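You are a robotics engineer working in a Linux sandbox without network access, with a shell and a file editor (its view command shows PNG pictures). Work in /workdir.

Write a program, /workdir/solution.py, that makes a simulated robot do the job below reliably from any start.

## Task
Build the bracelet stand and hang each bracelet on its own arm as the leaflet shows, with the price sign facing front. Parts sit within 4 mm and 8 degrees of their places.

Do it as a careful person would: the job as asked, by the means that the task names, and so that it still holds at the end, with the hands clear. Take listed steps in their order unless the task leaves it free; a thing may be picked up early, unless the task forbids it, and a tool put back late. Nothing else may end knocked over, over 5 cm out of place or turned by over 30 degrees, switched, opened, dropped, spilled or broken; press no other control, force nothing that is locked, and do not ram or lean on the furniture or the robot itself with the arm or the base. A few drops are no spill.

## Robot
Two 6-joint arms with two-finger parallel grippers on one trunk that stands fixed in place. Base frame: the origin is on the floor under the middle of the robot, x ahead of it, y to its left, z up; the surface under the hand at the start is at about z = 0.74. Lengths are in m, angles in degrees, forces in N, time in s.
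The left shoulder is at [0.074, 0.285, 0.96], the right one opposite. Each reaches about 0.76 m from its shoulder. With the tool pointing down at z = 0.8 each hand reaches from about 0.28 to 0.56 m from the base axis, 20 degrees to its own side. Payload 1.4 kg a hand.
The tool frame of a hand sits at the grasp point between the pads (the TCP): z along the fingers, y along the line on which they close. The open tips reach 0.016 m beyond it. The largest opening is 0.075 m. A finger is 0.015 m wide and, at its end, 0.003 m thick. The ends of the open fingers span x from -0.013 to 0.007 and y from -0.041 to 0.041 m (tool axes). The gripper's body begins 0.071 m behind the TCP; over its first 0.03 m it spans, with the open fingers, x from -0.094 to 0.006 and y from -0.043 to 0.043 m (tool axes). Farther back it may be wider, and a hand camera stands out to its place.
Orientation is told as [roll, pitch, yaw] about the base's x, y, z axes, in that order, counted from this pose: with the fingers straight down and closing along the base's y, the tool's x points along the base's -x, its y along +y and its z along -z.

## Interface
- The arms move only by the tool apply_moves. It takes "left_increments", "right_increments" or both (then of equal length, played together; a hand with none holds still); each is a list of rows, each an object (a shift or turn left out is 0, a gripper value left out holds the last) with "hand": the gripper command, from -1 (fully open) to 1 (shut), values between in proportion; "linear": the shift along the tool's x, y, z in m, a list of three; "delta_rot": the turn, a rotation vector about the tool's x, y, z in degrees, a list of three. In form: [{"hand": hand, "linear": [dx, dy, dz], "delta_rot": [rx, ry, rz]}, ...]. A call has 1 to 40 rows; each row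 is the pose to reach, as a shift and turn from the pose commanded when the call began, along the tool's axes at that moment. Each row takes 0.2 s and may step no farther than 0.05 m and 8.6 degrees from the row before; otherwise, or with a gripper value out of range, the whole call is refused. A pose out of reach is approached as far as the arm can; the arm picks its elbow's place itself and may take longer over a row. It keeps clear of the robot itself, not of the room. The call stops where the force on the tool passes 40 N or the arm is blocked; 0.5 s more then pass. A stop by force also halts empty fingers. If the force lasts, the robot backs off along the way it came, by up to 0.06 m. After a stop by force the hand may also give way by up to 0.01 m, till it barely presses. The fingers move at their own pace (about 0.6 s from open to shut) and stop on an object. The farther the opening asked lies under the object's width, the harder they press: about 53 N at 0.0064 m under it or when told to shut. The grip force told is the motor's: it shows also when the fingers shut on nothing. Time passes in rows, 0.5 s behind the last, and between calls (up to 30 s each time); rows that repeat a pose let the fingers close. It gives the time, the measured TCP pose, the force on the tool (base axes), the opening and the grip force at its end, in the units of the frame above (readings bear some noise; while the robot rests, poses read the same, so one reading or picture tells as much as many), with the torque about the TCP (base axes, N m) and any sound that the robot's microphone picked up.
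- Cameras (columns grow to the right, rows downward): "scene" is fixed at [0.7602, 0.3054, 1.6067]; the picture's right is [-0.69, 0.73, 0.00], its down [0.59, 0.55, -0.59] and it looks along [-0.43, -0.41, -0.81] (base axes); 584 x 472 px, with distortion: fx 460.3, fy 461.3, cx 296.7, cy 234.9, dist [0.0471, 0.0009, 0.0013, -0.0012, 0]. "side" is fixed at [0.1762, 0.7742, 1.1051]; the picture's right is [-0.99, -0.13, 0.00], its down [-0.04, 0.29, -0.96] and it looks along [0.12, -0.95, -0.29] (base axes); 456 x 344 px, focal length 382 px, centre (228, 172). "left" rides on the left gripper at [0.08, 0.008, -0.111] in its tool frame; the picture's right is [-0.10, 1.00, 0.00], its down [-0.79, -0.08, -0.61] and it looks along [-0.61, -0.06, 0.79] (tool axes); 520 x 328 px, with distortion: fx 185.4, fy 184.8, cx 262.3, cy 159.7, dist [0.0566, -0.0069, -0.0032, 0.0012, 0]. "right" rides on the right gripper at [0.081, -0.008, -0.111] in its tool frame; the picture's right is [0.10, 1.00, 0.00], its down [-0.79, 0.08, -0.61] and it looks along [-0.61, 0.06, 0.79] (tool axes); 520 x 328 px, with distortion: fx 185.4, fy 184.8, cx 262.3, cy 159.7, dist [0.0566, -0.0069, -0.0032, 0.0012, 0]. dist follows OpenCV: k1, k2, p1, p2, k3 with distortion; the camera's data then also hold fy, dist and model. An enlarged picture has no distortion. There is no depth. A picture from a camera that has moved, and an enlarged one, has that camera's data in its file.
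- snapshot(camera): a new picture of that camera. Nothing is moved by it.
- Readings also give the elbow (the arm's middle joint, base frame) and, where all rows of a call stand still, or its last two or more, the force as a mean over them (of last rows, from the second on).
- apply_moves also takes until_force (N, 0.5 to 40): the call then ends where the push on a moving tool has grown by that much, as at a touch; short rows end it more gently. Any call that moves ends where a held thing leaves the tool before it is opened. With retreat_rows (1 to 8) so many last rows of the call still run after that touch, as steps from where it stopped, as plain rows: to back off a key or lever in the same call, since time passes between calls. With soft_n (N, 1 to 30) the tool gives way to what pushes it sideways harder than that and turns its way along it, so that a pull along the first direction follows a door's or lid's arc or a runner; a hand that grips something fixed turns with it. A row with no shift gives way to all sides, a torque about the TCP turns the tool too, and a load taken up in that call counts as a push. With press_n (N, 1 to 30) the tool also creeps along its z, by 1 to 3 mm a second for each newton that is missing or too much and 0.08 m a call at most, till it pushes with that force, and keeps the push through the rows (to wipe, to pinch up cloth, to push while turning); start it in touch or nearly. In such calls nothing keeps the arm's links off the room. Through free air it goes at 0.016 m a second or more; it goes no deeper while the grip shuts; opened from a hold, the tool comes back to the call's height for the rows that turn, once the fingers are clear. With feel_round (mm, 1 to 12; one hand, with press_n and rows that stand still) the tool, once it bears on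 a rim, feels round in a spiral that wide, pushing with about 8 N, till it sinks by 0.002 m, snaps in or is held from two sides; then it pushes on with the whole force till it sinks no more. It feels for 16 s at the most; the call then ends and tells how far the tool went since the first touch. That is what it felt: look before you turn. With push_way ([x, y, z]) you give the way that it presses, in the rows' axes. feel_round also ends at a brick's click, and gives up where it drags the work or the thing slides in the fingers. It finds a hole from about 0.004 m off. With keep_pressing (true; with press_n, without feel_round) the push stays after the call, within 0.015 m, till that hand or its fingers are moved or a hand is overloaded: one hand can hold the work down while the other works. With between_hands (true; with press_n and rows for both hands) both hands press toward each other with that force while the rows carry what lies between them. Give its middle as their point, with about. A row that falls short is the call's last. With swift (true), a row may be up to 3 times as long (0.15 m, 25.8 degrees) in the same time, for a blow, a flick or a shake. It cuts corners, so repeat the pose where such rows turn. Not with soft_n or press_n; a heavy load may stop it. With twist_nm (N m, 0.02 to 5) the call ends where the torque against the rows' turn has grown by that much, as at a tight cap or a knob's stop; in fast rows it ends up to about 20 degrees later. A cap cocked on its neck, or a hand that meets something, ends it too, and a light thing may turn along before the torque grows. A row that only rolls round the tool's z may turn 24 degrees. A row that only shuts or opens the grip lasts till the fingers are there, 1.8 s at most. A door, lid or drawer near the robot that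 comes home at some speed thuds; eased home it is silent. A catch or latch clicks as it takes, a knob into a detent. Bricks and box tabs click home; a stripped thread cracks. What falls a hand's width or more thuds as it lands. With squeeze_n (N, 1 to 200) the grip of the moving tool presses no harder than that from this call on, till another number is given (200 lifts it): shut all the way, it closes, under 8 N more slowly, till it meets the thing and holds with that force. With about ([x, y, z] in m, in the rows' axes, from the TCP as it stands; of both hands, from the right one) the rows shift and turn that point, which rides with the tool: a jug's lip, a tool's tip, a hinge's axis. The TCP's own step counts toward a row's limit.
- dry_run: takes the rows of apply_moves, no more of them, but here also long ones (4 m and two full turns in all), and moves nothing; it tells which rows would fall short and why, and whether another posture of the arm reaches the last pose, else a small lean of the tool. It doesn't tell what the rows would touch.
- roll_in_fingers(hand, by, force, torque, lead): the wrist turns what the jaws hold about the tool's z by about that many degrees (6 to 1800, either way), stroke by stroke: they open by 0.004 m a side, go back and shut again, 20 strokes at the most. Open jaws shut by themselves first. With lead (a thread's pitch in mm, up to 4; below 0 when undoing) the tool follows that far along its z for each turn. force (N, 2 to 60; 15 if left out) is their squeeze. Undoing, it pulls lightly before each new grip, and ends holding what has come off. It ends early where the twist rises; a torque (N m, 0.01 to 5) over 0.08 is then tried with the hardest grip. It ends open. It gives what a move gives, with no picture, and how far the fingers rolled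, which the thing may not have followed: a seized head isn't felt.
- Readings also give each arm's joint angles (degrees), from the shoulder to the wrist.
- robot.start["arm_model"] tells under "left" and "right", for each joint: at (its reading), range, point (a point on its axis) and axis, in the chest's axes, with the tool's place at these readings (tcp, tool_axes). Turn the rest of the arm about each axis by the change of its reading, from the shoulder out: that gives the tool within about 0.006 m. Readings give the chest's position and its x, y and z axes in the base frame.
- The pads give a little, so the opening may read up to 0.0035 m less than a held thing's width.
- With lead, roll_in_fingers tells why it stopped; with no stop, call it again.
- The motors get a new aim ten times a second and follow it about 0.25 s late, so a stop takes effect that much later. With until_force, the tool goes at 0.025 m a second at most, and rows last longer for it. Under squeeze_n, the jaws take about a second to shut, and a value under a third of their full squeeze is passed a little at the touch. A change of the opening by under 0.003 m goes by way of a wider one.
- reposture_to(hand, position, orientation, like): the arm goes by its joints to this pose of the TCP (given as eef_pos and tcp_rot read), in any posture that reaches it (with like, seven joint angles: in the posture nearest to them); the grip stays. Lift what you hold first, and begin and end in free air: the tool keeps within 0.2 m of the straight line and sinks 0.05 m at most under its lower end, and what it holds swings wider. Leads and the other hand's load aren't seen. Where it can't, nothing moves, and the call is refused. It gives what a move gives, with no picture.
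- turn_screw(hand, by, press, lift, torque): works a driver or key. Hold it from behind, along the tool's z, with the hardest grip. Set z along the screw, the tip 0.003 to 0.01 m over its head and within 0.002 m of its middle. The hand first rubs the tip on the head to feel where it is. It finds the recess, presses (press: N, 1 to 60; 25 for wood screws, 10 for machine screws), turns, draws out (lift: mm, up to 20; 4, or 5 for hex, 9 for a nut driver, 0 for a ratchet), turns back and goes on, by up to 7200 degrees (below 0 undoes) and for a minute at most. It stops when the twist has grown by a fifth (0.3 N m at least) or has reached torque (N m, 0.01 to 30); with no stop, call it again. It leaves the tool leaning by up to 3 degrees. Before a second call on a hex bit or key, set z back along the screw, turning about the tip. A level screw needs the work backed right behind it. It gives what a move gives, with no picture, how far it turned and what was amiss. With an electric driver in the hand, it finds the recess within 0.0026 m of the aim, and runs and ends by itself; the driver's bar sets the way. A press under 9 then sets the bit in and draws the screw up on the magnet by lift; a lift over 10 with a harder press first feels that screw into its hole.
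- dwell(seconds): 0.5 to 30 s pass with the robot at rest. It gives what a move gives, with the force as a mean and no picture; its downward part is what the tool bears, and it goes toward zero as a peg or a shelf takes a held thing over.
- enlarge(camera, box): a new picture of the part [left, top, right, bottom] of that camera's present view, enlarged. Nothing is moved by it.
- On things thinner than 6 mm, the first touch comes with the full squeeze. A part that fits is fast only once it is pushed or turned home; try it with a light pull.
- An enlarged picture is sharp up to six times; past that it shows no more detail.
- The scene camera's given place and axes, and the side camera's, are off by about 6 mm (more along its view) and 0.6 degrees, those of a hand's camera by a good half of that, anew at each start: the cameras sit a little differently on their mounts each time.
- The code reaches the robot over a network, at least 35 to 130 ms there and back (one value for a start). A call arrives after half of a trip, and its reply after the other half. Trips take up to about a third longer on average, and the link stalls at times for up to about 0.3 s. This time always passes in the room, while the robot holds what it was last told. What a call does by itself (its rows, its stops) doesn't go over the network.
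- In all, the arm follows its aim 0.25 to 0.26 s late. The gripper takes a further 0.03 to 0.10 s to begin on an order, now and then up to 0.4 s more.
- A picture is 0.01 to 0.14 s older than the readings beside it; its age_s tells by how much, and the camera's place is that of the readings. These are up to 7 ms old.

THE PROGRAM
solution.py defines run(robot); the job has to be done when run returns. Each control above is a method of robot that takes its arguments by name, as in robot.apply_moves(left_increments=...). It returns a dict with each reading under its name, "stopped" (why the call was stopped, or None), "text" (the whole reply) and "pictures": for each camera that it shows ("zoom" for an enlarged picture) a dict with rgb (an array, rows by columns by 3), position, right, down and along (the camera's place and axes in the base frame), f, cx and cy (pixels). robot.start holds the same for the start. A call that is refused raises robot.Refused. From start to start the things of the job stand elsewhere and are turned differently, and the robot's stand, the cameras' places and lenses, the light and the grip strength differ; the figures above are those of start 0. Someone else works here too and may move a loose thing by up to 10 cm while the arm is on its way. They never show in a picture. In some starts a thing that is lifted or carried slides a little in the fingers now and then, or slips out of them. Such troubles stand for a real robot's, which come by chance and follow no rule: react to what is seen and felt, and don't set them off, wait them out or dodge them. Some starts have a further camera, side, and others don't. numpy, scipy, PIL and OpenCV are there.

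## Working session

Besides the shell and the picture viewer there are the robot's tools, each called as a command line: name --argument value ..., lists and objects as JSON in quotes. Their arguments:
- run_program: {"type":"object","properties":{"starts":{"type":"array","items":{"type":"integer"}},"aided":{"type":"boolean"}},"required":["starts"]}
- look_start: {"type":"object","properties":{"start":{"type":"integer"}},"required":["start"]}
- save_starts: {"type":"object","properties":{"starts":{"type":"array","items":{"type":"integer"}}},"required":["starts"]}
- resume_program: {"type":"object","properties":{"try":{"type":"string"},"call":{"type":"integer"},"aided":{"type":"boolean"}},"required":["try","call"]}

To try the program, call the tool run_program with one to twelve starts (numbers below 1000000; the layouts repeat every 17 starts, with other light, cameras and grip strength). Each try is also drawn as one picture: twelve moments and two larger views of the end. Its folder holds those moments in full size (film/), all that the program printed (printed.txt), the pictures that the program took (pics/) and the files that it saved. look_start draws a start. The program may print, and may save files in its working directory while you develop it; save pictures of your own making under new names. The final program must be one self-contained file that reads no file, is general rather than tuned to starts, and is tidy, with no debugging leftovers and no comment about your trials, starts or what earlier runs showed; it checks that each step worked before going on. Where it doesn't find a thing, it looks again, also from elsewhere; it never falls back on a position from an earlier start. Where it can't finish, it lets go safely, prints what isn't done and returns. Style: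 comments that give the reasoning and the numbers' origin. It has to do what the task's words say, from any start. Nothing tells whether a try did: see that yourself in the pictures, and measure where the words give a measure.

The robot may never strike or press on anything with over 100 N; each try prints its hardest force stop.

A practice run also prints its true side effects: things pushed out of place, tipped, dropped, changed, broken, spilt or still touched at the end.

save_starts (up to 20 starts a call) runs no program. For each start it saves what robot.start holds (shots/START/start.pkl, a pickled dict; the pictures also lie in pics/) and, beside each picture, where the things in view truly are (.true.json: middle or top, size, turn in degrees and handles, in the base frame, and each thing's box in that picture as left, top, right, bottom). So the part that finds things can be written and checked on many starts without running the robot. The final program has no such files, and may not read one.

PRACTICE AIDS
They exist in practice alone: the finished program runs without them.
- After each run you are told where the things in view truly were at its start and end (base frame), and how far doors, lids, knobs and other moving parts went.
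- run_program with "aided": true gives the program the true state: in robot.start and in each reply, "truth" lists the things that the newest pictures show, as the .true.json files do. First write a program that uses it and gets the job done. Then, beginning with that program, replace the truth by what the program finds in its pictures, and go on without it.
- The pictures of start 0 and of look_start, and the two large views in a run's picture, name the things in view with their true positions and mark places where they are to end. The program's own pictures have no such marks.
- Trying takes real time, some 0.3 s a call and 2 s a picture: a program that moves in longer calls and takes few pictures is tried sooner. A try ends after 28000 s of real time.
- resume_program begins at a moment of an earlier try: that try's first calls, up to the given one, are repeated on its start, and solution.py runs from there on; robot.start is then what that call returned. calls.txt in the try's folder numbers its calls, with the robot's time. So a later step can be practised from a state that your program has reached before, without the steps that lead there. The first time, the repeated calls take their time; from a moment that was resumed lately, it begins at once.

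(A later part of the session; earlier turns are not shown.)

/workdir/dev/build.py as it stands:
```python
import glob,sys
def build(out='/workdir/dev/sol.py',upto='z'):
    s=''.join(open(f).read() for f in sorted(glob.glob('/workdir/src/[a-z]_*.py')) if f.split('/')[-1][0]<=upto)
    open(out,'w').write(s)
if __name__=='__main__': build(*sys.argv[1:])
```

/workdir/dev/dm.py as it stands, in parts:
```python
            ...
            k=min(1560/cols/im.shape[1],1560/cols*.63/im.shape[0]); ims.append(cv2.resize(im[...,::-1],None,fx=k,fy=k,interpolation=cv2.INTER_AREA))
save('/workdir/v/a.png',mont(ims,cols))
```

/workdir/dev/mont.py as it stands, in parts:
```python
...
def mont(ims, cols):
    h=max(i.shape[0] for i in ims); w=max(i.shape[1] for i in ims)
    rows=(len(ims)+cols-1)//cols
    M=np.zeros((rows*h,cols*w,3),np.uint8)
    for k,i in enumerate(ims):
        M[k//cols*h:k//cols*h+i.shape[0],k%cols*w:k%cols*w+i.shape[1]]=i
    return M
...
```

```bash
cd /workdir; cat > /tmp/e47.txt <<'EOF'
267 : stand base middle [0.418, -0.097, 0.753], turned -86.0 degrees; short post middle [0.373, -0.1, 0.793], turned -176.0 degrees; linen bracelet bar middle [0.448, -0.095, 0.891], turned -86.0 degrees; medium post middle [0.448, -0.095, 0.82], turned -86.0 degrees; linen bracelet bar middle [0.373, -0.1, 0.836], turned 94.0 degrees; tall post middle [0.522, -0.09, 0.848], turned -86.0 degrees; linen bracelet bar middle [0.522, -0.09, 0.946], turned -86.0 degrees; red stone bracelet middle [0.369, -0.048, 0.824], turned -87.0 degrees; orange stone bracelet middle [0.376, -0.151, 0.824], turned -85.0 degrees; green stone bracelet middle [0.444, -0.045, 0.879], turned -86.0 degrees; black stone bracelet middle [0.451, -0.147, 0.879], turned -86.0 degrees; blue stone bracelet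 middle [0.519, -0.038, 0.934], turned -86.0 degrees; pink stone bracelet middle [0.526, -0.142, 0.934], turned -86.0 degrees; bracelet price sign middle [0.307, -0.06, 0.781], turned -86.0 degrees; ring cone middle [0.314, -0.159, 0.79], turned -44.0 degrees
268 : stand base middle [0.327, -0.083, 0.753], turned 88.0 degrees; short post middle [0.372, -0.085, 0.793], turned -2.0 degrees; linen bracelet bar middle [0.372, -0.085, 0.836], turned -92.0 degrees; medium post middle [0.297, -0.082, 0.82], turned -2.0 degrees; linen bracelet bar middle [0.223, -0.079, 0.946], turned -93.0 degrees; tall post middle [0.222, -0.079, 0.848], turned -2.0 degrees; linen bracelet bar middle [0.298, -0.082, 0.891], turned 88.0 degrees; red stone bracelet middle [0.37, -0.137, 0.824], turned -93.0 degrees; orange stone bracelet middle [0.374, -0.032, 0.824], turned -98.0 degrees; green stone bracelet middle [0.295, -0.134, 0.879], turned 87.0 degrees; black stone bracelet middle [0.3, -0.03, 0.879], turned -92.0 degrees; blue stone bracelet middle [0.22, -0.131, 0.934], turned -98.0 degrees; pink stone bracelet middle [0.225, -0.027, 0.934], turned -86.0 degrees; bracelet price sign middle [0.434, -0.133, 0.781], turned 88.0 degrees; ring cone middle [0.437, -0.033, 0.79], turned 45.0 degrees
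269 : stand base middle [0.428, 0.012, 0.753], turned -91.0 degrees; short post middle [0.383, 0.014, 0.793], turned 179.0 degrees; linen bracelet bar middle [0.383, 0.014, 0.836], turned -91.0 degrees; medium post middle [0.458, 0.012, 0.82], turned -91.0 degrees; linen bracelet bar middle [0.533, 0.01, 0.946], turned 90.0 degrees; tall post middle [0.533, 0.01, 0.848], turned -90.0 degrees; linen bracelet bar middle [0.458, 0.012, 0.891], turned 89.0 degrees; red stone bracelet middle [0.384, 0.068, 0.824], turned -90.0 degrees; orange stone bracelet middle [0.383, -0.037, 0.824], turned -91.0 degrees; green stone bracelet middle [0.459, 0.063, 0.879], turned -90.0 degrees; black stone bracelet middle [0.457, -0.04, 0.879], turned -91.0 degrees; blue stone bracelet middle [0.534, 0.062, 0.934], turned -90.0 degrees; pink stone bracelet middle [0.533, -0.043, 0.934], turned -91.0 degrees; bracelet price sign middle [0.322, 0.061, 0.781], turned -91.0 degrees; ring cone middle [0.319, -0.04, 0.79], turned -80.0 degrees
270 : stand base middle [0.333, 0.029, 0.753], turned -87.0 degrees; short post middle [0.288, 0.026, 0.793], turned -177.0 degrees; linen bracelet bar middle [0.363, 0.03, 0.891], turned -87.0 degrees; medium post middle [0.363, 0.03, 0.82], turned -87.0 degrees; linen bracelet bar middle [0.438, 0.035, 0.946], turned 94.0 degrees; tall post middle [0.438, 0.035, 0.848], turned -86.0 degrees; linen bracelet bar middle [0.288, 0.026, 0.836], turned 93.0 degrees; red stone bracelet middle [0.285, 0.079, 0.824], turned -86.0 degrees; orange stone bracelet middle [0.291, -0.026, 0.824], turned -87.0 degrees; green stone bracelet middle [0.36, 0.082, 0.879], turned -87.0 degrees; black stone bracelet middle [0.366, -0.021, 0.879], turned -86.0 degrees; blue stone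 bracelet middle [0.434, 0.087, 0.934], turned -87.0 degrees; pink stone bracelet middle [0.441, -0.017, 0.934], turned -86.0 degrees; bracelet price sign middle [0.222, 0.068, 0.781], turned -87.0 degrees; ring cone middle [0.228, -0.032, 0.79], turned -123.0 degrees
271 : stand base middle [0.533, -0.117, 0.753], turned -94.0 degrees; short post middle [0.488, -0.114, 0.793], turned -4.0 degrees; linen bracelet bar middle [0.488, -0.114, 0.836], turned -94.0 degrees; medium post middle [0.562, -0.119, 0.82], turned -94.0 degrees; linen bracelet bar middle [0.562, -0.119, 0.891], turned 86.0 degrees; tall post middle [0.637, -0.124, 0.848], turned -93.0 degrees; linen bracelet bar middle [0.638, -0.124, 0.946], turned -93.0 degrees; red stone bracelet middle [0.491, -0.062, 0.824], turned -93.0 degrees; orange stone bracelet middle [0.484, -0.165, 0.824], turned -93.0 degrees; green stone bracelet middle [0.566, -0.066, 0.879], turned -94.0 degrees; black stone bracelet middle [0.559, -0.17, 0.879], turned -94.0 degrees; blue stone bracelet middle [0.641, -0.072, 0.934], turned -93.0 degrees; pink stone bracelet middle [0.635, -0.175, 0.934], turned 86.0 degrees; bracelet price sign middle [0.428, -0.065, 0.781], turned -94.0 degrees; ring cone middle [0.421, -0.164, 0.79], turned 48.0 degrees
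272 : stand base middle [0.313, -0.155, 0.753], turned -105.0 degrees; short post middle [0.27, -0.143, 0.793], turned -105.0 degrees; linen bracelet bar middle [0.27, -0.143, 0.836], turned -105.0 degrees; medium post middle [0.342, -0.162, 0.82], turned -105.0 degrees; linen bracelet bar middle [0.342, -0.162, 0.891], turned -105.0 degrees; tall post middle [0.414, -0.181, 0.848], turned -105.0 degrees; linen bracelet bar middle [0.414, -0.181, 0.946], turned 76.0 degrees; red stone bracelet middle [0.283, -0.093, 0.824], turned -105.0 degrees; orange stone bracelet middle [0.257, -0.193, 0.824], turned -105.0 degrees; green stone bracelet middle [0.355, -0.111, 0.879], turned -104.0 degrees; black stone bracelet middle [0.329, -0.211, 0.879], turned -105.0 degrees; blue stone bracelet middle [0.427, -0.131, 0.934], turned -104.0 degrees; pink stone bracelet middle [0.401, -0.233, 0.934], turned -105.0 degrees; bracelet price sign middle [0.22, -0.083, 0.781], turned -105.0 degrees; ring cone middle [0.195, -0.181, 0.79], turned -86.0 degrees
273 : stand base middle [0.476, 0.041, 0.753], turned 87.0 degrees; short post middle [0.521, 0.039, 0.793], turned 85.0 degrees; linen bracelet bar middle [0.371, 0.048, 0.946], turned -95.0 degrees; medium post middle [0.446, 0.043, 0.82], turned -4.0 degrees; linen bracelet bar middle [0.446, 0.043, 0.891], turned 85.0 degrees; tall post middle [0.371, 0.048, 0.848], turned -4.0 degrees; linen bracelet bar middle [0.521, 0.039, 0.836], turned -96.0 degrees; red stone bracelet middle [0.515, -0.01, 0.824], turned -92.0 degrees; orange stone bracelet middle [0.526, 0.09, 0.824], turned -95.0 degrees; green stone bracelet middle [0.441, -0.01, 0.879], turned -96.0 degrees; black stone bracelet middle [0.45, 0.094, 0.879], turned -95.0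 degrees; blue stone bracelet middle [0.367, -0.004, 0.934], turned -95.0 degrees; pink stone bracelet middle [0.375, 0.1, 0.934], turned -94.0 degrees; bracelet price sign middle [0.581, -0.01, 0.781], turned 86.0 degrees; ring cone middle [0.587, 0.09, 0.79], turned 147.0 degrees
274 : stand base middle [0.311, -0.024, 0.753], turned -90.0 degrees; short post middle [0.266, -0.024, 0.793], turned -90.0 degrees; linen bracelet bar middle [0.266, -0.024, 0.836], turned -90.0 degrees; medium post middle [0.341, -0.024, 0.82], turned -90.0 degrees; linen bracelet bar middle [0.416, -0.025, 0.946], turned 90.0 degrees; tall post middle [0.416, -0.025, 0.848], turned -90.0 degrees; linen bracelet bar middle [0.341, -0.024, 0.891], turned 90.0 degrees; red stone bracelet middle [0.266, 0.027, 0.824], turned -89.0 degrees; orange stone bracelet middle [0.266, -0.075, 0.824], turned -90.0 degrees; green stone bracelet middle [0.341, 0.029, 0.879], turned -90.0 degrees; black stone bracelet middle [0.341, -0.076, 0.879], turned -90.0 degrees; blue stone bracelet middle [0.416, 0.026, 0.934], turned -90.0 degrees; pink stone bracelet middle [0.417, -0.077, 0.934], turned -90.0 degrees; bracelet price sign middle [0.205, 0.021, 0.781], turned -90.0 degrees; ring cone middle [0.203, -0.078, 0.79], turned -111.0 degrees
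275 : stand base middle [0.349, -0.124, 0.753], turned -96.0 degrees; short post middle [0.304, -0.119, 0.793], turned -96.0 degrees; linen bracelet bar middle [0.304, -0.12, 0.836], turned -96.0 degrees; medium post middle [0.379, -0.127, 0.82], turned -96.0 degrees; linen bracelet bar middle [0.379, -0.127, 0.891], turned 84.0 degrees; tall post middle [0.453, -0.134, 0.848], turned -96.0 degrees; linen bracelet bar middle [0.453, -0.134, 0.946], turned -96.0 degrees; red stone bracelet middle [0.309, -0.067, 0.824], turned -96.0 degrees; orange stone bracelet middle [0.298, -0.171, 0.824], turned -97.0 degrees; green stone bracelet middle [0.384, -0.075, 0.879], turned -96.0 degrees; black stone bracelet middle [0.374, -0.178, 0.879], turned -96.0 degrees; blue stone bracelet middle [0.458, -0.083, 0.934], turned -95.0 degrees; pink stone bracelet middle [0.448, -0.183, 0.934], turned -95.0 degrees; bracelet price sign middle [0.245, -0.068, 0.781], turned -96.0 degrees; ring cone middle [0.236, -0.168, 0.79], turned -61.0 degrees
276 : stand base middle [0.373, -0.04, 0.753], turned -98.0 degrees; short post middle [0.328, -0.033, 0.793], turned 172.0 degrees; linen bracelet bar middle [0.329, -0.034, 0.836], turned 82.0 degrees; medium post middle [0.403, -0.044, 0.82], turned -99.0 degrees; linen bracelet bar middle [0.403, -0.044, 0.891], turned -99.0 degrees; tall post middle [0.477, -0.055, 0.848], turned -99.0 degrees; linen bracelet bar middle [0.477, -0.055, 0.946], turned -99.0 degrees; red stone bracelet middle [0.336, 0.018, 0.824], turned -98.0 degrees; orange stone bracelet middle [0.321, -0.085, 0.824], turned -98.0 degrees; green stone bracelet middle [0.41, 0.008, 0.879], turned -98.0 degrees; black stone bracelet middle [0.395, -0.096, 0.879], turned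 -99.0 degrees; blue stone bracelet middle [0.485, -0.003, 0.934], turned -100.0 degrees; pink stone bracelet middle [0.469, -0.106, 0.934], turned -98.0 degrees; bracelet price sign middle [0.272, 0.02, 0.781], turned -98.0 degrees; ring cone middle [0.258, -0.078, 0.79], turned 111.0 degrees
277 : stand base middle [0.476, -0.159, 0.753], turned -83.0 degrees; short post middle [0.431, -0.164, 0.793], turned -173.0 degrees; linen bracelet bar middle [0.431, -0.164, 0.836], turned -83.0 degrees; medium post middle [0.505, -0.155, 0.82], turned -83.0 degrees; linen bracelet bar middle [0.506, -0.155, 0.891], turned -83.0 degrees; tall post middle [0.58, -0.146, 0.848], turned -83.0 degrees; linen bracelet bar middle [0.58, -0.146, 0.946], turned -83.0 degrees; red stone bracelet middle [0.425, -0.11, 0.824], turned -83.0 degrees; orange stone bracelet middle [0.437, -0.215, 0.824], turned -83.0 degrees; green stone bracelet middle [0.499, -0.103, 0.879], turned -82.0 degrees; black stone bracelet middle [0.512, -0.209, 0.879], turned -83.0 degrees; blue stone bracelet middle [0.573, -0.095, 0.934], turned -83.0 degrees; pink stone bracelet middle [0.586, -0.199, 0.934], turned -82.0 degrees; bracelet price sign middle [0.363, -0.127, 0.781], turned -83.0 degrees; ring cone middle [0.375, -0.226, 0.79], turned 49.0 degrees
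278 : stand base middle [0.317, -0.001, 0.753], turned -89.0 degrees; short post middle [0.272, -0.002, 0.793], turned 91.0 degrees; linen bracelet bar middle [0.422, 0.0, 0.946], turned 91.0 degrees; medium post middle [0.347, -0.001, 0.82], turned 0.0 degrees; linen bracelet bar middle [0.272, -0.002, 0.836], turned -89.0 degrees; tall post middle [0.422, 0.0, 0.848], turned -89.0 degrees; linen bracelet bar middle [0.347, -0.001, 0.891], turned -90.0 degrees; red stone bracelet middle [0.271, 0.05, 0.824], turned -88.0 degrees; orange stone bracelet middle [0.272, -0.055, 0.824], turned -89.0 degrees; green stone bracelet middle [0.347, 0.049, 0.879], turned -90.0 degrees; black stone bracelet middle [0.347, -0.054, 0.879], turned -91.0 degrees; blue stone bracelet middle [0.421, 0.054, 0.934], turned -89.0 degrees; pink stone bracelet middle [0.422, -0.051, 0.934], turned -89.0 degrees; bracelet price sign middle [0.208, 0.042, 0.781], turned -89.0 degrees; ring cone middle [0.21, -0.058, 0.79], turned -54.0 degrees
EOF
python dev/end.py /tmp/e47.txt
```

```text
267 ok worst 2.0 mm 1 deg
268 ok worst 1.4 mm 6 deg
269 ok worst 3.4 mm 1 deg
270 ok worst 1.5 mm 1 deg
271 ok worst 2.2 mm 1 deg
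272 ok worst 2.3 mm 1 deg
273 FAIL red stone 5mm 1deg worst 3.4 mm 3 deg
274 ok worst 3.0 mm 1 deg
275 ok worst 3.7 mm 1 deg
276 ok worst 1.8 mm 2 deg
277 ok worst 3.2 mm 1 deg
278 ok worst 3.1 mm 2 deg
```

```bash
cd /workdir; cat src/e_moving.py
```

```text
# --------------------------------------------------------------------------------------------- moving

class Balls:
    """Part of an arm as an obstacle for the other."""

    def __init__(self, centres, radii):
        self.centres, self.radii, self.middle = centres, radii, centres.mean(0)
        self.radius = (norm(centres - self.middle, axis=1) + radii).max()

    def distance(self, points):
        return (cdist(points, self.centres) - self.radii).min(1)

    def hides(self, points, eye, grow):
        return behind_balls(points, eye, self.centres, self.radii + grow)


class Friction:
    """The band of leads (aim minus reading, degrees) in which an arm's joints stand still.

    Its middle and half width follow the gravity moment on each joint; the factors were fitted to some
    hundred small moves. A Kalman filter learns this arm's departures from them (12 numbers), the load's
    weight, and the twist by which the robot's commanded pose differs from the one on record here.
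    """
    MASSES = {1: (0.9, [0, 0, 0.2]), 2: (0.8, [0.18, 0, 0.05]), 6: (1.0, [-0.044, 0, -0.11])}
    SAG = np.array([0, 0.33, 0.41, 0.2, 0, 0])
    HALF, PER_MOMENT = np.array([0.57, 0.26, 0.55, 0.8, 0.76, 0.8]), np.array([0, 1.72, 1.12, 3, 3, 0])
    # N m for each degree of lead.
    STIFFNESS = np.array([1.4, 1.4, 1.4, 0.17, 0.17, 0.17])

    def __init__(self, arm):
        self.arm, self.trim, self.P = arm, np.zeros(19), np.diag([0.08] * 6 + [0.12] * 6 + [0.0] * 7) ** 2

    def load(self, weight):
        self.trim[12], self.P[12], self.P[:, 12] = weight, 0, 0
        self.P[12, 12] = (0.3 * weight) ** 2

    def lead(self, q, way):
        """The lead under which the joints move this way (0 for rest), and how it depends on the trim."""
        frames, J, held = links(self.arm.side, q), jacobian(self.arm.side, q), self.arm.held

        def moments(T, point):
            return J.T @ np.r_[UP, np.cross(apply(T, [point])[0], UP)]

        gravity = sum(mass * moments(frames[k], point) * (np.arange(6) <= k)
                      for k, (mass, point) in self.MASSES.items())
        load = moments(frames[6] @ held.local, held.shape.middle) if held else np.zeros(6)
        H = np.c_[np.eye(6), np.diag(way), load / self.STIFFNESS, -57.3 * np.linalg.pinv(J, 0.002)]
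        return self.SAG * gravity + way * (self.HALF + self.PER_MOMENT * abs(gravity)) + H @ self.trim, H

    def learn(self, q, way, lead, travel):
        """Takes in the leads that a free move ended with."""
        self.P[:12, :12] += np.eye(12) * (0.015 ** 2 + min(0.002 * norm(travel), 0.06) ** 2)
        expected, H = self.lead(q, way)
        # Each command is carried out with some 0.5 mm and 0.13 degrees of noise.
        spill = np.linalg.pinv(adjoint(inv(forward(self.arm.side, q))) @ jacobian(self.arm.side, q), 0.005) * 57.3
        used = way != 0
        H, miss = H[used], (lead - expected)[used]
        S = H @ self.P @ H.T + (spill @ spread(0.0005, 0.13) @ spill.T + 0.07 ** 2 * np.eye(6))[used][:, used]
        if used.any() and miss @ np.linalg.solve(S, miss) < 30:
            gain = np.linalg.solve(S, H @ self.P).T
            self.trim, self.P = self.trim + gain @ miss, self.P - gain @ H @ self.P
            self.arm.command, self.trim[13:] = from_twist(self.trim[13:]) @ self.arm.command, 0


class Hand(Arm):
    """An arm under command. All poses and joint angles given to it are true ones, not readings."""
    # How far the hand moves for each degree of a joint, roughly.
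    LEVER = np.radians([0.5, 0.5, 0.45, 0.27, 0.2, 0.12])
    # The gaps that a way is to keep, in the order of preference; the first covers the errors of an unwatched arm.
    MARGINS = (0.022, 0.008, 0.002)

    def __init__(self, world, name, reading):
        super().__init__(world, name, reading)
        self.command, self.friction, self.width = self.read_pose(reading), Friction(self), 0

    @property
    def other(self):
        return next(arm for arm in self.world.arms if arm is not self)

    def load(self, part):
        self.held = part
        self.friction.load(part.shape.weight if part else 0)

    def headroom(self, q):
        """Degrees left to the nearest end of a joint's range; those of a nearly stretched elbow give little reach."""
        readings = q - self.bias
        return np.nan_to_num(np.minimum((readings - LOW) * [1, 1, 0.5, 1, 1, 1], HIGH - readings).min(-1), nan=-99)

    def grips(self):
        """Empty fingers shut to nothing; the thinnest part, the sign, keeps them over 1 mm apart."""
        return self.opening > 0.0007

    def play(self, poses, grip=None, rehearse=False):
        """Commands these poses, a row each, with more rows where a step is over the robot's limits."""
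        steps = [self.command]
        for pose in poses:
            last, twist = steps[-1], to_twist(inv(steps[-1]) @ pose)
            n = int(max(norm(twist[:3]) / 0.048, np.degrees(norm(twist[3:])) / 8.3)) + 1
            steps += [last @ from_twist(twist * i / n) for i in range(1, n + 1)]
        for first in range(1, len(steps), 40):
            twists = [to_twist(inv(self.command) @ pose) for pose in steps[first:first + 40]]
            rows = [{"linear": t[:3].tolist(), "delta_rot": np.degrees(t[3:]).tolist()} for t in twists]
            if grip is not None:
                rows[0]["hand"] = float(np.clip(1 - 2 * grip / FULL_OPEN, -1, 1))
            arguments = {self.name + "_increments": rows}
            if rehearse and "short by" in self.world.call("dry_run", **arguments)["text"]:
                # The robot goes by its readings, which are some millimetres off; the next plan keeps farther away.
                self.world.trunk = at(0.005, 0, 0.005) @ self.world.trunk
                raise Trouble(f"the {self.name} arm would meet the robot's body")
            reply = self.world.call("apply_moves", **arguments)
            self.command = self.command @ from_twist(twists[-1])
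            fault = reply["stopped"] or next((key for key in reply if "out of reach" in key), None)
            if fault:
                self.resume()
                raise Trouble(f"{self.name} arm: {fault}")

    def resume(self):
        """After a stop the command is known no more; it is near where the arm has come to rest."""
        self.command = forward(self.side, self.q + self.friction.lead(self.q, np.zeros(6))[0])
        J = jacobian(self.side, self.q) * np.radians(1)
        self.friction.P[13:, 13:] += J @ J.T

    def grip(self, opening):
        self.play([self.command] * 2, opening)

    def drive(self, path, push=None, grip=None):
        """Takes the joints through path, a row each, with their friction and backlash made up for.

        A move into touch has push: for each row the wrench (base axes, about the origin) to be exerted.
        """
        path = np.vstack([self.angles, path])
        # Each row aims ahead the way that its joint will go next. A joint with nowhere to go is let be.
        ways = np.zeros(path.shape)
        for k in range(len(path)):
            ahead = np.vstack([path[k + 1:] - path[k], np.zeros(6)])
            moves = abs(ahead) > 0.04
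            ways[k] = np.where(moves.any(0), np.sign(ahead[moves.argmax(0), range(6)]), ways[k - 1] * (k > 0))
        readings = path - self.bias - self.wander + np.where(ways, self.BACKLASH * ways, self.slack)
        aims = readings + [self.friction.lead(q, way)[0] for q, way in zip(readings, ways)]
        if push is not None:
            aims[1:] += [jacobian(self.side, q).T @ w / Friction.STIFFNESS for q, w in zip(path[1:], push)]
        start, aims = self.q, aims.clip(LOW - LEEWAY, HIGH + LEEWAY)
        # The joints get time to take up the slack and to arrive; then the lead is taken off, lest they creep.
        rest = readings[-1] + self.friction.lead(readings[-1], np.zeros(6))[0]
        easing = np.linspace(aims[-1], rest, 2 if push is None else 2 + int(norm(push[-1][:3]) / 4))
        # Near its own body the robot is asked first, since a move that it cuts short loses the command.
        near = arm_room(arm_balls(self.side, aims, self.opening), [(SHAPES["trunk"], EYE)], 0).min() < 0.02
        rehearse = near or self.headroom(aims + self.bias).min() < 0
        self.play(forward(self.side, np.vstack([aims[0], aims, aims[-1], easing])), grip, rehearse)
        moved = (ways[-1] != 0) & ((ways[-1] * (self.q - start) > 0.1) | (np.ptp(readings, axis=0) > 1))
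        self.slack = np.where(moved, self.BACKLASH * ways[-1], self.slack)
        self.pose = forward(self.side, self.angles)
        if push is None:
            self.friction.learn(self.q, ways[-1], aims[-1] - self.q, self.q - start)

    def reach(self, poses):
        q = inverse(self.side, poses)
        if (self.headroom(q) < -2).any():
            raise Trouble(f"{self.name} arm: pose out of reach")
        return q

    def slide(self, *poses, step=0.004, press=None, point=UP, way=-UP):
        """Moves straight from pose to pose. In touch, a point of the load presses one way with so many N."""
        path = self.reach(np.vstack([line(a, b, step) for a, b in zip((self.pose,) + poses, poses)]))
        if press is None:
            return self.drive(path)
        # The force builds up by 2 N a row.
        path = np.vstack([path] + [path[-1]] * int(press / 2))
        self.drive(path, np.outer(np.minimum(2 + 2 * np.arange(len(path)), press), np.r_[way, np.cross(point, way)]))

    def withdraw(self, pose):
        """Slides toward a pose for as far as the joints allow."""
        poses = line(self.pose, pose, 0.003)
        poses = poses[np.minimum.accumulate(self.headroom(inverse(self.side, poses))) > -1.9]
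        if len(poses):
            self.slide(poses[-1])

    def dip(self, q, tip):
        """The joint steps that lower a point of the tool's frame by a metre with the shoulder alone."""
        frames = links(self.side, q)
        return np.array([0, np.degrees(1 / apply(inv(frames[0] @ at(0.02)) @ frames[6], [tip])[0, 0]), 0, 0, 0, 0])

    def poised(self, goal, tip, height, askew):
        """The posture from which the shoulder alone, lowering tip by height, puts it where a goal pose has it.

        Wrist joints that are right within askew degrees are left as they stand.
        """
        q = self.reach(goal)
        q[3:] = np.where(abs(q - self.angles) > askew, q, self.angles)[3:]
        for _ in range(2):
            J, point = jacobian(self.side, q)[:, :3], apply(forward(self.side, q), [tip])[0]
            q[:3] += np.degrees(np.linalg.solve(J[:3] + np.cross(J[3:].T, point).T, apply(goal, [tip])[0] - point))
        return q - height * self.dip(q, tip)

    def line_up(self, posture, askew):
        """Nudges the joints to the angles that posture() gives; tells how many degrees the farthest went.

        A move of all joints ends 1 to 2 mm off, but a joint that is let be stays put. So each is nudged
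        only while it reads wrong; 0.06 degrees of yaw or elbow are some 0.4 mm. A nudge has about that
        much noise itself, so the demand is eased as they go on.
        """
        start, extra = self.q, np.zeros(6)
        for count in range(12):
            step, before = posture() - self.angles, self.q
            off = abs(step) > np.array([0.06, 0.45, 0.06, askew, askew, askew]) * (1 + count / 10)
            if not off.any():
                break
            self.drive([self.angles + off * (step + np.sign(step) * extra)])
            extra = np.where(off & (abs(self.q - before) < 0.02), extra + 0.04, 0)
            print("    nudge", (step * off * 100).round(), ((self.q - before) * 100).round())
        return abs(self.q - start).max()

    def lower(self, tip, by):
        path = self.angles + np.linspace(0, by, 2 + int(abs(by) / 0.002))[1:, None] * self.dip(self.angles, tip)
        self.drive(path, 0 * path)

    def obstacles(self, *without):
        """Everything that this arm must not touch. The other arm's links are given 15 mm more."""
        centres = self.other.balls()
        groups = (slice(0, 5), slice(5, PALM.start), PALM, FINGERS)
        return ([(SHAPES["trunk"], self.world.trunk)]
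                + [b.obstacle for b in self.world.bodies if b not in without and b is not self.held]
                + [(Balls(centres[g], RADII[g] + more), EYE) for g, more in zip(groups, (0.015, 0.015, 0.006, 0))])

    def room(self, q, obstacles, opening=None, loaded=True):
        """The least gap that the arm and its load keep in each of these postures."""
        points, radii = arm_balls(self.side, q, self.opening if opening is None else opening), RADII
        room = arm_room(points, obstacles)
        if loaded and self.held:
            balls = self.held.shape.balls
            load = apply(forward(self.side, q) @ self.held.local, balls[:, :3])
            own = norm(load[:, :, None] - points[:, None, :PALM.start - 4], axis=3) - radii[:PALM.start - 4]
            room = np.minimum(np.minimum(room, clearance(load, balls[:, 3], obstacles)), own.min((1, 2)) - 0.015)
        return room

    def between(self, a, b, step=0.008):
        return np.linspace(a, b, int(norm((b - a) * self.LEVER) / step) + 2)

    def sprouts(self, tips, rooms, toward, n=60):
        """Picks postures of a search tree, most where it is thin and has room, and a short step for each."""
        poses = forward(self.side, tips)
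        marks = apply(poses, [(0, 0, 0), (0, 0, -0.1)]).reshape(-1, 6)
        weights = (np.maximum(rooms, 0) + 0.002) / (cdist(marks, marks) < 0.03).sum(1) ** 2
        chosen = choice(len(tips), n, p=weights / weights.sum())
        q, poses, sizes = tips[chosen], poses[chosen], np.clip(4 * rooms[chosen, None], 0.04, 0.1)
        # The hand mostly keeps its bearing and goes up and back, as it must in a nook; at times the joints go freely.
        shifts = sizes * (RANDOM.normal(0, 0.45, (n, 3)) + uniform(0, 0.6, (n, 1)) * (UP - poses[:, :3, 2] / 2))
        a, b, c = RANDOM.normal(0, 4, (3, n))
        steps = np.nan_to_num(inverse(self.side, at(*shifts.T) @ poses @ rx(a) @ ry(b) @ rz(c)) - q)
        steps += uniform(0, 1, (n, 1)) ** 3 * 3 * sizes * (toward - q + RANDOM.normal(0, 40, (n, 6)))
        return chosen, steps * sizes / np.maximum(norm(steps * self.LEVER, axis=1, keepdims=True), sizes)

    def route(self, goal, obstacles, opening, margin):
        """Corners of a way to the goal that keeps a margin, or near its ends what these allow; else None.

        With a margin under zero the way may graze things by that much near its ends.
        """
        ends = np.array([self.angles, goal])
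        hands, at_ends = forward(self.side, ends), self.room(ends, obstacles, opening)
        headroom = min(*self.headroom(ends), 0) - 0.01

        def check(postures):
            """The room in each posture, and whether it is enough."""
            q, shape = postures.reshape(-1, 6), postures.shape[:-1]
            distance, angle = gap(forward(self.side, q)[:, None], hands)
            need = (np.minimum(at_ends - 0.001, margin) + 12 * abs(margin) * (distance + angle / 600)).min(1)
            room = self.room(q, obstacles, opening)
            enough = (room >= np.minimum(need, abs(margin))) & (self.headroom(q) > headroom)
            return room.reshape(shape), enough.reshape(shape)

        def free(a, b):
            q = self.between(a, b)
            return check(q[::5])[1].all() and check(q)[1].all()

        def straighten(corners):
            if len(corners) == 1:
                return corners
            k = next(k for k in range(len(corners) - 1, 0, -1) if k == 1 or free(corners[0], corners[k]))
            return corners[:1] + straighten(corners[k:])

        if free(*ends):
            return list(ends)
        # Two trees of branches grow from the ends in turn, till a straight way joins a new tip to the other tree.
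        trees, rooms = [[[end]] for end in ends], [at_ends[:1], at_ends[1:]]
        for me in (0, 1) * 20:
            tips, theirs = (np.array([branch[-1] for branch in trees[k]]) for k in (me, 1 - me))
            chosen, steps = self.sprouts(tips, rooms[me], ends[1 - me])
            q = tips[chosen] + np.linspace(0, steps, 9)[1:]
            room, enough = check(q)
            counts = np.minimum.accumulate(enough).sum(0)
            grown = np.flatnonzero(counts)
            new, room = q[counts[grown] - 1, grown], room[counts[grown] - 1, grown]
            branches = [trees[me][k] + [tip] for k, tip in zip(chosen[grown], new)]
            trees[me], rooms[me] = trees[me] + branches, np.r_[rooms[me], room]
            if branches:
                # Pairs that are near, roomy and high are tried, first all together and coarsely.
                merits = [10 * gaps + 2 * forward(self.side, postures)[:, 2, 3]
                          for postures, gaps in ((new, room), (theirs, rooms[1 - me]))]
                costs = cdist(new * self.LEVER, theirs * self.LEVER) - np.add.outer(*merits)
                partners = (costs + uniform(0, 0.15, costs.shape)).argmin(1)
                likely = np.flatnonzero(check(np.linspace(new, theirs[partners], 9)[1:-1])[1].all(0))
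                for k in sorted(likely, key=lambda k: costs[k, partners[k]])[:4]:
                    if free(new[k], theirs[partners[k]]):
                        return straighten((branches[k] + trees[1 - me][partners[k]][::-1])[::1 - 2 * me])
        return None

    def travel(self, pose, grip=None, short=0.0, margins=MARGINS):
        """Goes to a pose, or to so far short of it, round all obstacles: the nearer they are, the more slowly."""
        goal, obstacles = self.reach(pose), self.obstacles()
        opening = self.opening if grip is None else grip
        routes = (self.route(goal, obstacles, opening, margin) for margin in margins)
        corners = next(filter(None, routes), None)
        if corners is None:
            raise Trouble(f"{self.name} arm: no free way")
        q = np.vstack([self.between(a, b, 0.003)[1:] for a, b in zip(corners, corners[1:])])
        q = q[:1 + np.flatnonzero(np.r_[True, gap(forward(self.side, q[1:]), pose)[0] >= short])[-1]]
        steps = norm(np.diff(np.vstack([corners[0], q]), axis=0) * self.LEVER, axis=1)
        gone = np.cumsum(steps)
        pace = np.clip(1.5 * self.room(q, obstacles, opening) - 0.005, 0.005, 0.025 if self.held else 0.04)
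        pace = np.minimum(pace, 0.004 + 0.5 * np.minimum(gone, gone[-1] - gone))
        pace = (pace + 0.4 * abs(gone[:, None] - gone)).min(1)
        rows = np.cumsum(steps / pace)
        marks = np.linspace(0, rows[-1], int(rows[-1]) + 2)[1:]
        self.drive(np.array([np.interp(marks, rows, column) for column in q.T]).T, grip=grip)

    def park(self):
        pose = tool(0.2, 0.5 * self.side, 1.05, 50 * self.side, 15)
        if gap(self.pose, pose)[0] > 0.04:
            # The balls stand a little proud of the hand, which may be used up rather than stay caught in a nook.
            self.travel(pose, margins=self.MARGINS + (-0.003,))
```

View /workdir/runs/047_start273/film.png

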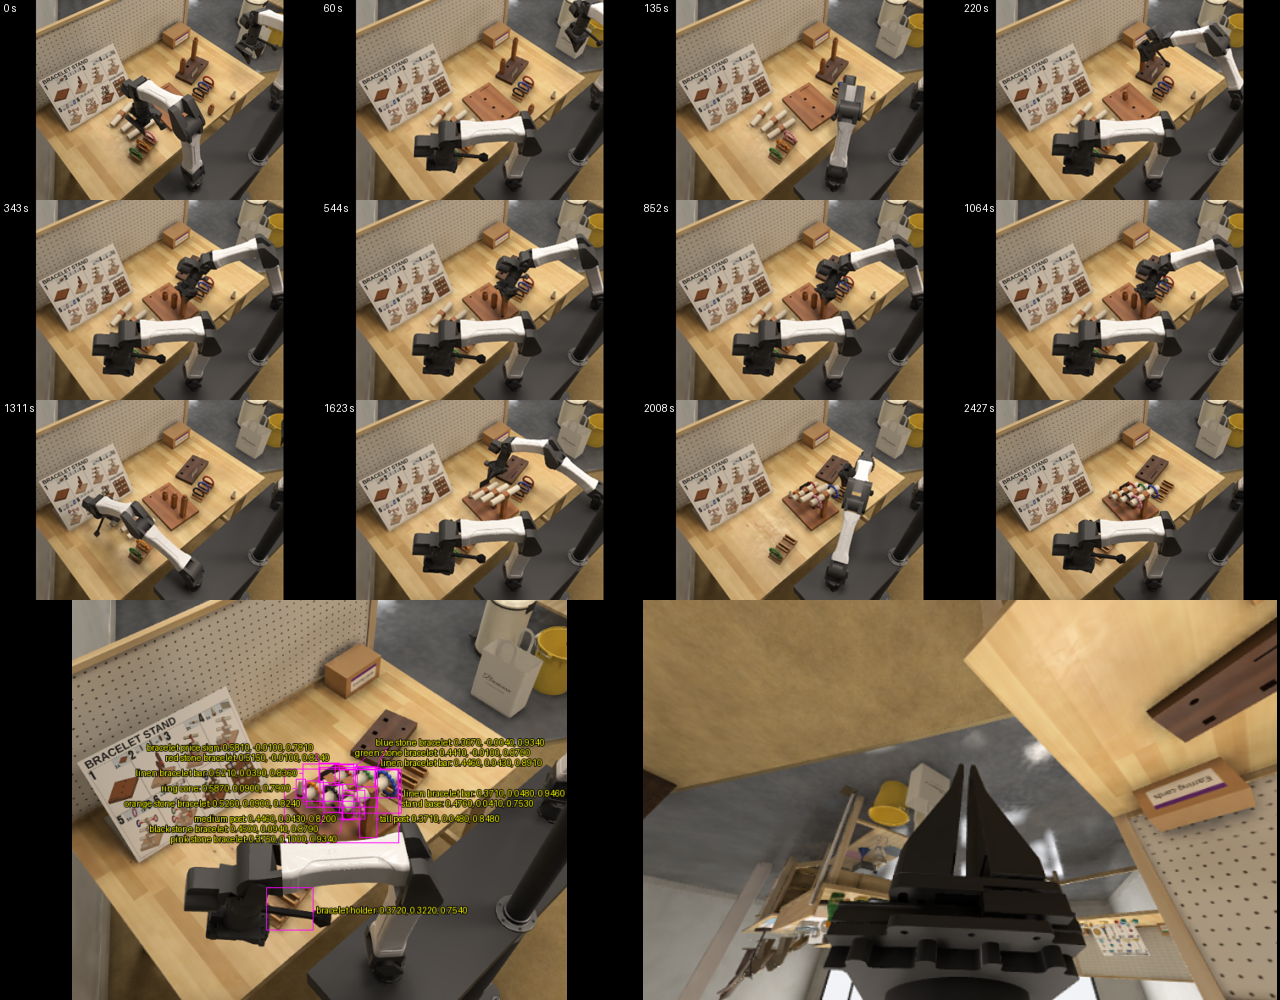

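```bash
cd /workdir; cat dev/harness.py; cat dev/exp3.py; cat dev/mk.sh; cat dev/mont.py
```

```text
# ======================================================================= development only
import os, pickle, time, json, io, zlib
np.set_printoptions(precision=1, suppress=True, linewidth=200)
DEV = dict(calls=0, pics=0, log=[], t=0, draw=True)
MM = np.array([1e3] * 3 + [57.3] * 3)
def sig(world, a, b): return np.sqrt(abs(np.diag(world.doubt(a, b)))) * MM
def overlay(view, bodies, z=1):
    W = view.world; im = cv2.resize(view.rgb, None, fx=z, fy=z, interpolation=cv2.INTER_CUBIC); C = inv(view.pose)
    for b, col in zip(bodies, [(0, 255, 255), (255, 255, 0)] * 20):
        P, u, n = view.trace(b.shape, C @ b.pose, [(o.shape, C @ o.pose, -2e-4) for o in W.bodies if o is not b], b.kind != 'fingertip')
        for x, y in (u + .5) * z - .5: cv2.circle(im, (int(round(x * 16)), int(round(y * 16))), 10, col, -1, cv2.LINE_AA, 4)
    return im
_fit = fit
def fit(view, bodies, extras=(), shifted=True):
    before = [inv(view.pose) @ b.pose for b in bodies]
    state = io.BytesIO(); Saver(state).dump((view, bodies, extras, shifted))
    v = _fit(view, bodies, extras, shifted); DEV['pics'] += 1
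    os.makedirs('dbg', exist_ok=True)
    if False in v.values(): open(f"dbg/{DEV['pics']:03d}.pk", 'wb').write(zlib.compress(state.getvalue(), 1))
    print(f"  p{DEV['pics']} c{DEV['calls']} {view.name} f{view.f:.0f}", '; '.join(f"{b.kind} {v[b]} %.2f/%.2f/%d" % view.matched.get(b, (0, 0, 0)) + " moved %.1f/%.1f" % tuple(np.array(gap(T, inv(view.pose) @ b.pose)) * [1e3, 1]) for b, T in zip(bodies, before)), '+%d/%d' % (sum(b in view.matched for b in extras), len(extras)) if extras else '')
    os.makedirs('dbg', exist_ok=True); im = overlay(view, [*bodies, *extras]); cv2.putText(im, f"p{DEV['pics']} {view.name}", (4, 14), 0, .5, (255, 255, 255), 1)
    cv2.imwrite(f"dbg/{DEV['pics']:03d}.jpg", im[..., ::-1], [1, 90])
    return v
_call = World.call
def call(self, control, **a):
    r = _call(self, control, **a); DEV['calls'] += 1; DEV['reply'] = r; DEV['t'] = r.get('t', DEV['t'])
    extra = [l for l in r['text'].split('\n') if not l.startswith(('t:', 'left_', 'right_', 'chest', 'left joints', 'right joints'))]
    if extra and control != 'enlarge': print('  >>', DEV['calls'], control, extra)
    return r
World.call = call
def traced(name):
    f = globals()[name]
    def g(*a, **k):
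        print(f"{name} c{DEV['calls']} t{DEV['t']:.0f} cpu{time.process_time():.0f}", *[x.kind if isinstance(x, Body) else x.name if isinstance(x, Hand) else '%s cost %.1f at %s' % (x.hand.name, x.cost, inv(x.grasp)[:3, 3] * 1e3) for x in a if isinstance(x, (Body, Hand, Hold))])
        return f(*a, **k)
    globals()[name] = g
for n in 'pick take_over plug hang go_and_see set_down drag find_socket'.split(): traced(n)
_slide = Hand.slide
def slide(self, *poses, **k):
    _slide(self, *poses, **k)
    P = self.held.local if self.held else EYE
    print(f"  slide c{DEV['calls']} miss", ((self.pose @ P)[:3, 3] - (poses[-1] @ P)[:3, 3]) * 1e3, '%.1f deg' % gap(self.pose, poses[-1])[1], 'Fz %.0f' % self.wrench[2], 'w %.1f' % (self.opening * 1e3), 'kg %.2f' % self.friction.trim[12] if self.held else '')
Hand.slide = slide
View.__getstate__ = lambda self: {k: v for k, v in vars(self).items() if k not in ('paints', 'clear', 'ground', 'changes')}
class Saver(pickle.Pickler):
    def persistent_id(self, o):
        if isinstance(o, np.ndarray) and o.dtype == np.uint8 and o.ndim == 3:
            k = 'arr/%x.png' % zlib.crc32(np.ascontiguousarray(o[::7]).tobytes()); os.makedirs('arr', exist_ok=True)
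            if not os.path.exists(k): cv2.imwrite(k, o, [cv2.IMWRITE_PNG_COMPRESSION, 1])
            return k
        if isinstance(o, Shape): return next(k for k, s in SHAPES.items() if s is o)
        if o is DEV.get('robot') and o is not None: return 'ROBOT'
        if isinstance(o, type) and o.__module__ == Hand.__module__: return 'class:' + o.__name__
class Loader(pickle.Unpickler):
    def persistent_load(self, k): return cv2.imread(DEV.get('dir', '.') + '/' + k) if k.startswith('arr/') else DEV['robot'] if k == 'ROBOT' else globals()[k[6:]] if k.startswith('class:') else SHAPES[k]
def checkpoint(job, *more):
    with open(f"ck{DEV['calls']}.pkl", 'wb') as f: Saver(f).dump((job, more, DEV['calls'], DEV['pics']))
    print('checkpoint', DEV['calls'], 't', DEV['t'])
def restore(path):
    DEV['dir'] = os.path.dirname(path)
    job, more, DEV['calls'], DEV['pics'] = Loader(open(path, 'rb')).load()
    return (job, *more)
import sys
class Tee:
    """keeps the long log in a file, so that the tool's reply stays short"""
    def __init__(self): self.f = open('log.txt', 'w', buffering=1)
    def write(self, s): self.f.write(s)
    def flush(self): pass
def say(*a): print(*a); print(*a, file=sys.__stdout__)
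_call3 = World.call
def call3(self, control, **a):
    r = _call3(self, control, **a); T = r.get('truth')
    if T:
        T = T['things'] if isinstance(T, dict) else T; last = DEV.setdefault('last', {}); held = [h.held.kind.split()[0] for h in self.arms if h.held]
        for t in T:
            n = t['name']
            if ' bar' in n or 'holder' in n: continue
            now = np.r_[np.array(t['centre']) * 1e3, t['yaw']]; d = now - last.get(n, now); d[3] = (d[3] + 90) % 180 - 90
            if any(k in n for k in held): last.pop(n, None); continue
            if n not in last or norm(d[:3]) > 2.5 or abs(d[3]) > 2.5 and 'cone' not in n:
                if n in last: print('  TRUTH', DEV['calls'], n, d)
                last[n] = now
    return r
World.call = call3

_survey = Job.survey
def survey(self, *a):
    DEV['truths'] = []; views = _survey(self, *a)
    if self.surveyed:
        T = {(t['name'], tuple(np.round(t['centre'], 2))): t for t in DEV['truths']}
        with open(f"sv{DEV['calls']}.pkl", 'wb') as f: Saver(f).dump((self, (views, DEV.get('suspect'), list(T.values())), DEV['calls'], DEV['pics']))
        print('survey dump', DEV['calls'], 'paired', sum(v.earlier is not None for v in views), 'of', len(views))
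    return views
Job.survey = survey
_stock = Job.take_stock
def stock(self, suspect=None, *a):
    DEV['suspect'] = suspect; _stock(self, suspect, *a)
Job.take_stock = stock
_call5 = World.call
def call5(self, control, **a):
    r = _call5(self, control, **a); T = r.get('truth')
    if T: DEV.setdefault('truths', []).extend(T['things'] if isinstance(T, dict) else T)
    return r
World.call = call5
_deliver=Job.deliver
def deliver(self,part,goal):
    checkpoint(self); c=DEV['calls']; _deliver(self,part,goal)
    print('DONE',part.kind,DEV['calls']-c,to_twist(inv(goal.seat)@part.local)*MM); DEV['sum'].append(f"{part.kind.split()[0]}:{DEV['calls']-c}")
Job.deliver=deliver
_recover=Job.recover
def recover(self,trouble,failures):
    DEV['sum'].append(f"[c{DEV['calls']} p{DEV['pics']} {trouble}]"); print('RECOVER',DEV['calls'],trouble); checkpoint(self,str(trouble),getattr(trouble,'body',None),failures); _recover(self,trouble,failures)
Job.recover=recover
_call2=World.call
def call2(self,control,**a):
    if DEV['calls']>DEV.get('cap',1200) or time.time()-DEV['t0']>3600: raise RuntimeError('cap')
    return _call2(self,control,**a)
World.call=call2
def verdict(robot):
    r=robot.snapshot(camera='scene')
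    if 'truth' not in r: return ''
    T=r['truth']; T=T['things'] if isinstance(T,dict) else T; json.dump(T,open('truth.json','w'))
    b=next(t for t in T if t['name']=='stand base'); B=at(*b['centre'][:2],TABLE)@rz(b['yaw']); out=[]; n=0
    Z={'short post':(.793,.836),'medium post':(.820,.891),'tall post':(.848,.946)}
    want=[(k,0,POSTS[k][1],Z[k][0],90) for k in POSTS]+[(' bar',0,POSTS[k][1],Z[k][1],180) for k in POSTS]+[('cone',*CONE_HOLE,.790,1),('sign',*SIGN_SLOT,.781,360)]
    want+=[(c+' stone',x,POSTS[k][1],Z[k][1]-.012,180) for c,(k,x) in BRACELETS.items()]
    for k,x,y,z,per in want:
        c=[(apply(inv(B),[t['centre']])[0]-[x,y,z-TABLE],t) for t in T if k in t['name']]
        if not c: out.append(k+' unseen'); continue
        e,t=min(c,key=lambda c:norm(c[0])); a=(t['yaw']-b['yaw']+per/2)%per-per/2
        if 'stone' in k: out.append('%s %.0f/%.0f'%(k[:3],norm(e)*1e3,a)+'!'*int(norm(e)>.004 or abs(a)>8))
        elif norm(e)>.003 or abs(a)>5: out.append(f'BAD {k} {e*1e3} {a:.0f}')
    return 'truth: '+' '.join(out)
_run=run
def run(robot):
    DEV['robot']=robot; sys.stdout=Tee(); DEV['sum']=[]; DEV['t0']=time.time()
    try: _run(robot)
    except Exception as e:
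        import traceback; say('cap' if str(e)=='cap' else traceback.format_exc()[-700:])
    try: say(verdict(robot))
    except Exception as e: say('no verdict',repr(e))
    say(' '.join(DEV['sum']),'| calls',DEV['calls'],'cpu %.0f'%time.process_time(),'real %.0f'%(time.time()-DEV['t0']))
#!/bin/bash
# usage: mk.sh exp   -> solution.py = src + harness + exp
cd /workdir; python dev/build.py; cat dev/sol.py dev/harness.py dev/$1.py > solution.py; python -m py_compile solution.py
import pickle, cv2, numpy as np, sys
def mont(ims, cols):
    h=max(i.shape[0] for i in ims); w=max(i.shape[1] for i in ims)
    rows=(len(ims)+cols-1)//cols
    M=np.zeros((rows*h,cols*w,3),np.uint8)
    for k,i in enumerate(ims):
        M[k//cols*h:k//cols*h+i.shape[0],k%cols*w:k%cols*w+i.shape[1]]=i
    return M
def save(n,rgb): cv2.imwrite(n,np.ascontiguousarray(rgb[...,::-1]))
def load(s): return pickle.load(open(f'/workdir/shots/{s}/start.pkl','rb'))
```

```bash
cd /workdir; awk '$2>330 && $2<560' runs/047_start273/calls.txt | tr '\n' ';' | cut -c1-2500; echo; ls runs/047_start273/pics | sed -n '1,400p' | grep png | tr '\n' ' ' | cut -c1-2500; cat runs/047_start273/pics/$(ls runs/047_start273/pics | grep json | sed -n 60p)
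```

```text
139 330.9 s apply_moves;140 336.9 s apply_moves;141 342.8 s apply_moves;142 348.8 s apply_moves;143 354.9 s apply_moves;144 360.7 s apply_moves;145 366.7 s apply_moves;146 373.0 s apply_moves;147 376.2 s apply_moves;148 376.3 s enlarge;149 376.4 s enlarge;150 376.6 s enlarge;151 378.6 s apply_moves;152 378.7 s enlarge;153 382.2 s apply_moves;154 388.0 s apply_moves;155 393.9 s apply_moves;156 399.7 s apply_moves;157 405.6 s apply_moves;158 411.4 s apply_moves;159 417.4 s apply_moves;160 423.4 s apply_moves;161 426.7 s apply_moves;162 426.8 s enlarge;163 426.9 s enlarge;164 427.1 s enlarge;165 429.0 s apply_moves;166 430.9 s apply_moves;167 432.7 s apply_moves;168 432.8 s enlarge;169 434.6 s apply_moves;170 438.3 s apply_moves;171 444.1 s apply_moves;172 450.1 s apply_moves;173 455.9 s apply_moves;174 461.8 s apply_moves;175 467.6 s apply_moves;176 473.8 s apply_moves;177 479.9 s apply_moves;178 483.1 s apply_moves;179 483.2 s enlarge;180 483.4 s enlarge;181 483.7 s enlarge;182 485.6 s apply_moves;183 487.4 s apply_moves;184 489.2 s apply_moves;185 491.0 s apply_moves;186 492.9 s apply_moves;187 493.0 s enlarge;188 494.9 s apply_moves;189 498.8 s apply_moves;190 504.6 s apply_moves;191 510.6 s apply_moves;192 516.6 s apply_moves;193 522.9 s apply_moves;194 528.9 s apply_moves;195 535.1 s apply_moves;196 541.2 s apply_moves;197 544.4 s apply_moves;198 544.5 s enlarge;199 544.6 s enlarge;200 544.8 s enlarge;201 546.7 s apply_moves;202 548.5 s apply_moves;203 550.3 s apply_moves;204 552.2 s apply_moves;205 552.3 s enlarge;206 554.1 s apply_moves;207 556.0 s apply_moves;208 557.8 s apply_moves;209 559.6 s apply_moves;

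000_left.png 000_right.png 000_scene.png 000_side.png 002_zoom.png 006_zoom.png 012_zoom.png 014_zoom.png 017_zoom.png 020_zoom.png 022_zoom.png 026_zoom.png 032_zoom.png 034_zoom.png 037_zoom.png 040_zoom.png 042_zoom.png 046_zoom.png 049_zoom.png 052_zoom.png 055_zoom.png 057_zoom.png 060_zoom.png 065_zoom.png 067_zoom.png 068_zoom.png 071_zoom.png 072_zoom.png 082_zoom.png 083_zoom.png 091_zoom.png 092_zoom.png 096_zoom.png 100_zoom.png 103_zoom.png 105_zoom.png 110_zoom.png 111_zoom.png 113_zoom.png 114_zoom.png 116_zoom.png 117_zoom.png 126_zoom.png 134_zoom.png 135_zoom.png 137_zoom.png 138_zoom.png 142_zoom.png 146_zoom.png 148_zoom.png 150_zoom.png 155_zoom.png 156_zoom.png 158_zoom.png 159_zoom.png 161_zoom.png 162_zoom.png 169_zoom.png 181_zoom.png 182_zoom.png 183_zoom.png 185_zoom.png 197_zoom.png 198_zoom.png 199_zoom.png 203_zoom.png 216_zoom.png 217_zoom.png 218_zoom.png 225_zoom.png 238_zoom.png 239_zoom.png 240_zoom.png 245_zoom.png 262_zoom.png 263_zoom.png 264_zoom.png 270_zoom.png 281_zoom.png 283_zoom.png 284_zoom.png 286_zoom.png 287_zoom.png 300_zoom.png 301_zoom.png 302_zoom.png 315_zoom.png 326_zoom.png 327_zoom.png 339_zoom.png 340_zoom.png 350_zoom.png 351_zoom.png 352_zoom.png 355_zoom.png 369_zoom.png 370_zoom.png 371_zoom.png 374_zoom.png 385_zoom.png 386_zoom.png 387_zoom.png 389_zoom.png 402_zoom.png 403_zoom.png 415_zoom.png 416_zoom.png 426_zoom.png 427_zoom.png 428_zoom.png 434_zoom.png 445_zoom.png 450_zoom.png 452_zoom.png 454_zoom.png 456_zoom.png 458_zoom.png 461_zoom.png 463_zoom.png 464_zoom.png 467_zoom.png 468_zoom.png 470_zoom.png 471_zoom.png 477_zoom.png 478_zoom.png 481_zoom.png 484_zoom.png 487_zoom.png 489_zoom.png 493_zoom.png 495_zoom.png 496_zoom.png 498_zoom.png 500_zoom.png 501_zoom.png 503_zoom.png 504_zoom.png 511_zoom.png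 512_zoom.png 515_zoom.png 518_zoom.png 521_zoom.png 523_zoom.png 527_zoom.png 529_zoom.png 530_zoom.png 532_zoom.png 533_zoom.png 535_zoom.png 536_zoom.png 540_zoom.png 541_zoom.png 544_zoom.png 547_zoom.png 549_zoom.png 551_zoom.png 555_zoom.png 558_zoom.png 559_zoom.png 561_zoom.png 562_zoom.png 565_zoom.png 566_zoom.png 572_zoom.png 573_zoom.png 576_zoom.png 580_zoom.png 582_zoom.png 584_zoom.png 588_zoom.png 590_zoom.png 591_zoom.png 594_zoom.png 595_zoom.png 597_zoom.png 598_zoom.png 605_zoom.png 609_zoom.png 610_zoom.png 613_zoom.png 616_zoom.png 618_zoom.png 620_zoom.png 624_zoom.png 627_zoom.png 628_zoom.png 631_zoom.png 632_zoom.png 633_zoom.png 635_zoom.png 636_zoom.png 64
{"position": [0.3687, -0.0745, 0.9716], "right": [-0.9933, -0.0324, -0.1104], "down": [-0.115, 0.2943, 0.9488], "along": [0.0018, 0.9551, -0.296], "f": 1109.1, "cx": 183.9, "cy": 925.4, "age_s": 0.111}
```

```bash
cd /workdir/dev; python - <<'EOF'
import cv2
from mont import mont
ims=[]
for n in (134,135,137,138,148,150,161,162,169,181,182,183,185,434,445,450):
    im=cv2.imread(f'/workdir/runs/047_start273/pics/{n:03d}_zoom.png')
    k=min(390/im.shape[1],280/im.shape[0]); im=cv2.resize(im,None,fx=k,fy=k,interpolation=cv2.INTER_AREA)
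    cv2.putText(im,str(n),(4,14),0,.5,(255,255,255),1); ims.append(im)
cv2.imwrite('/workdir/v/a.png',mont(ims,4))
EOF
```

```text
(no output)
```

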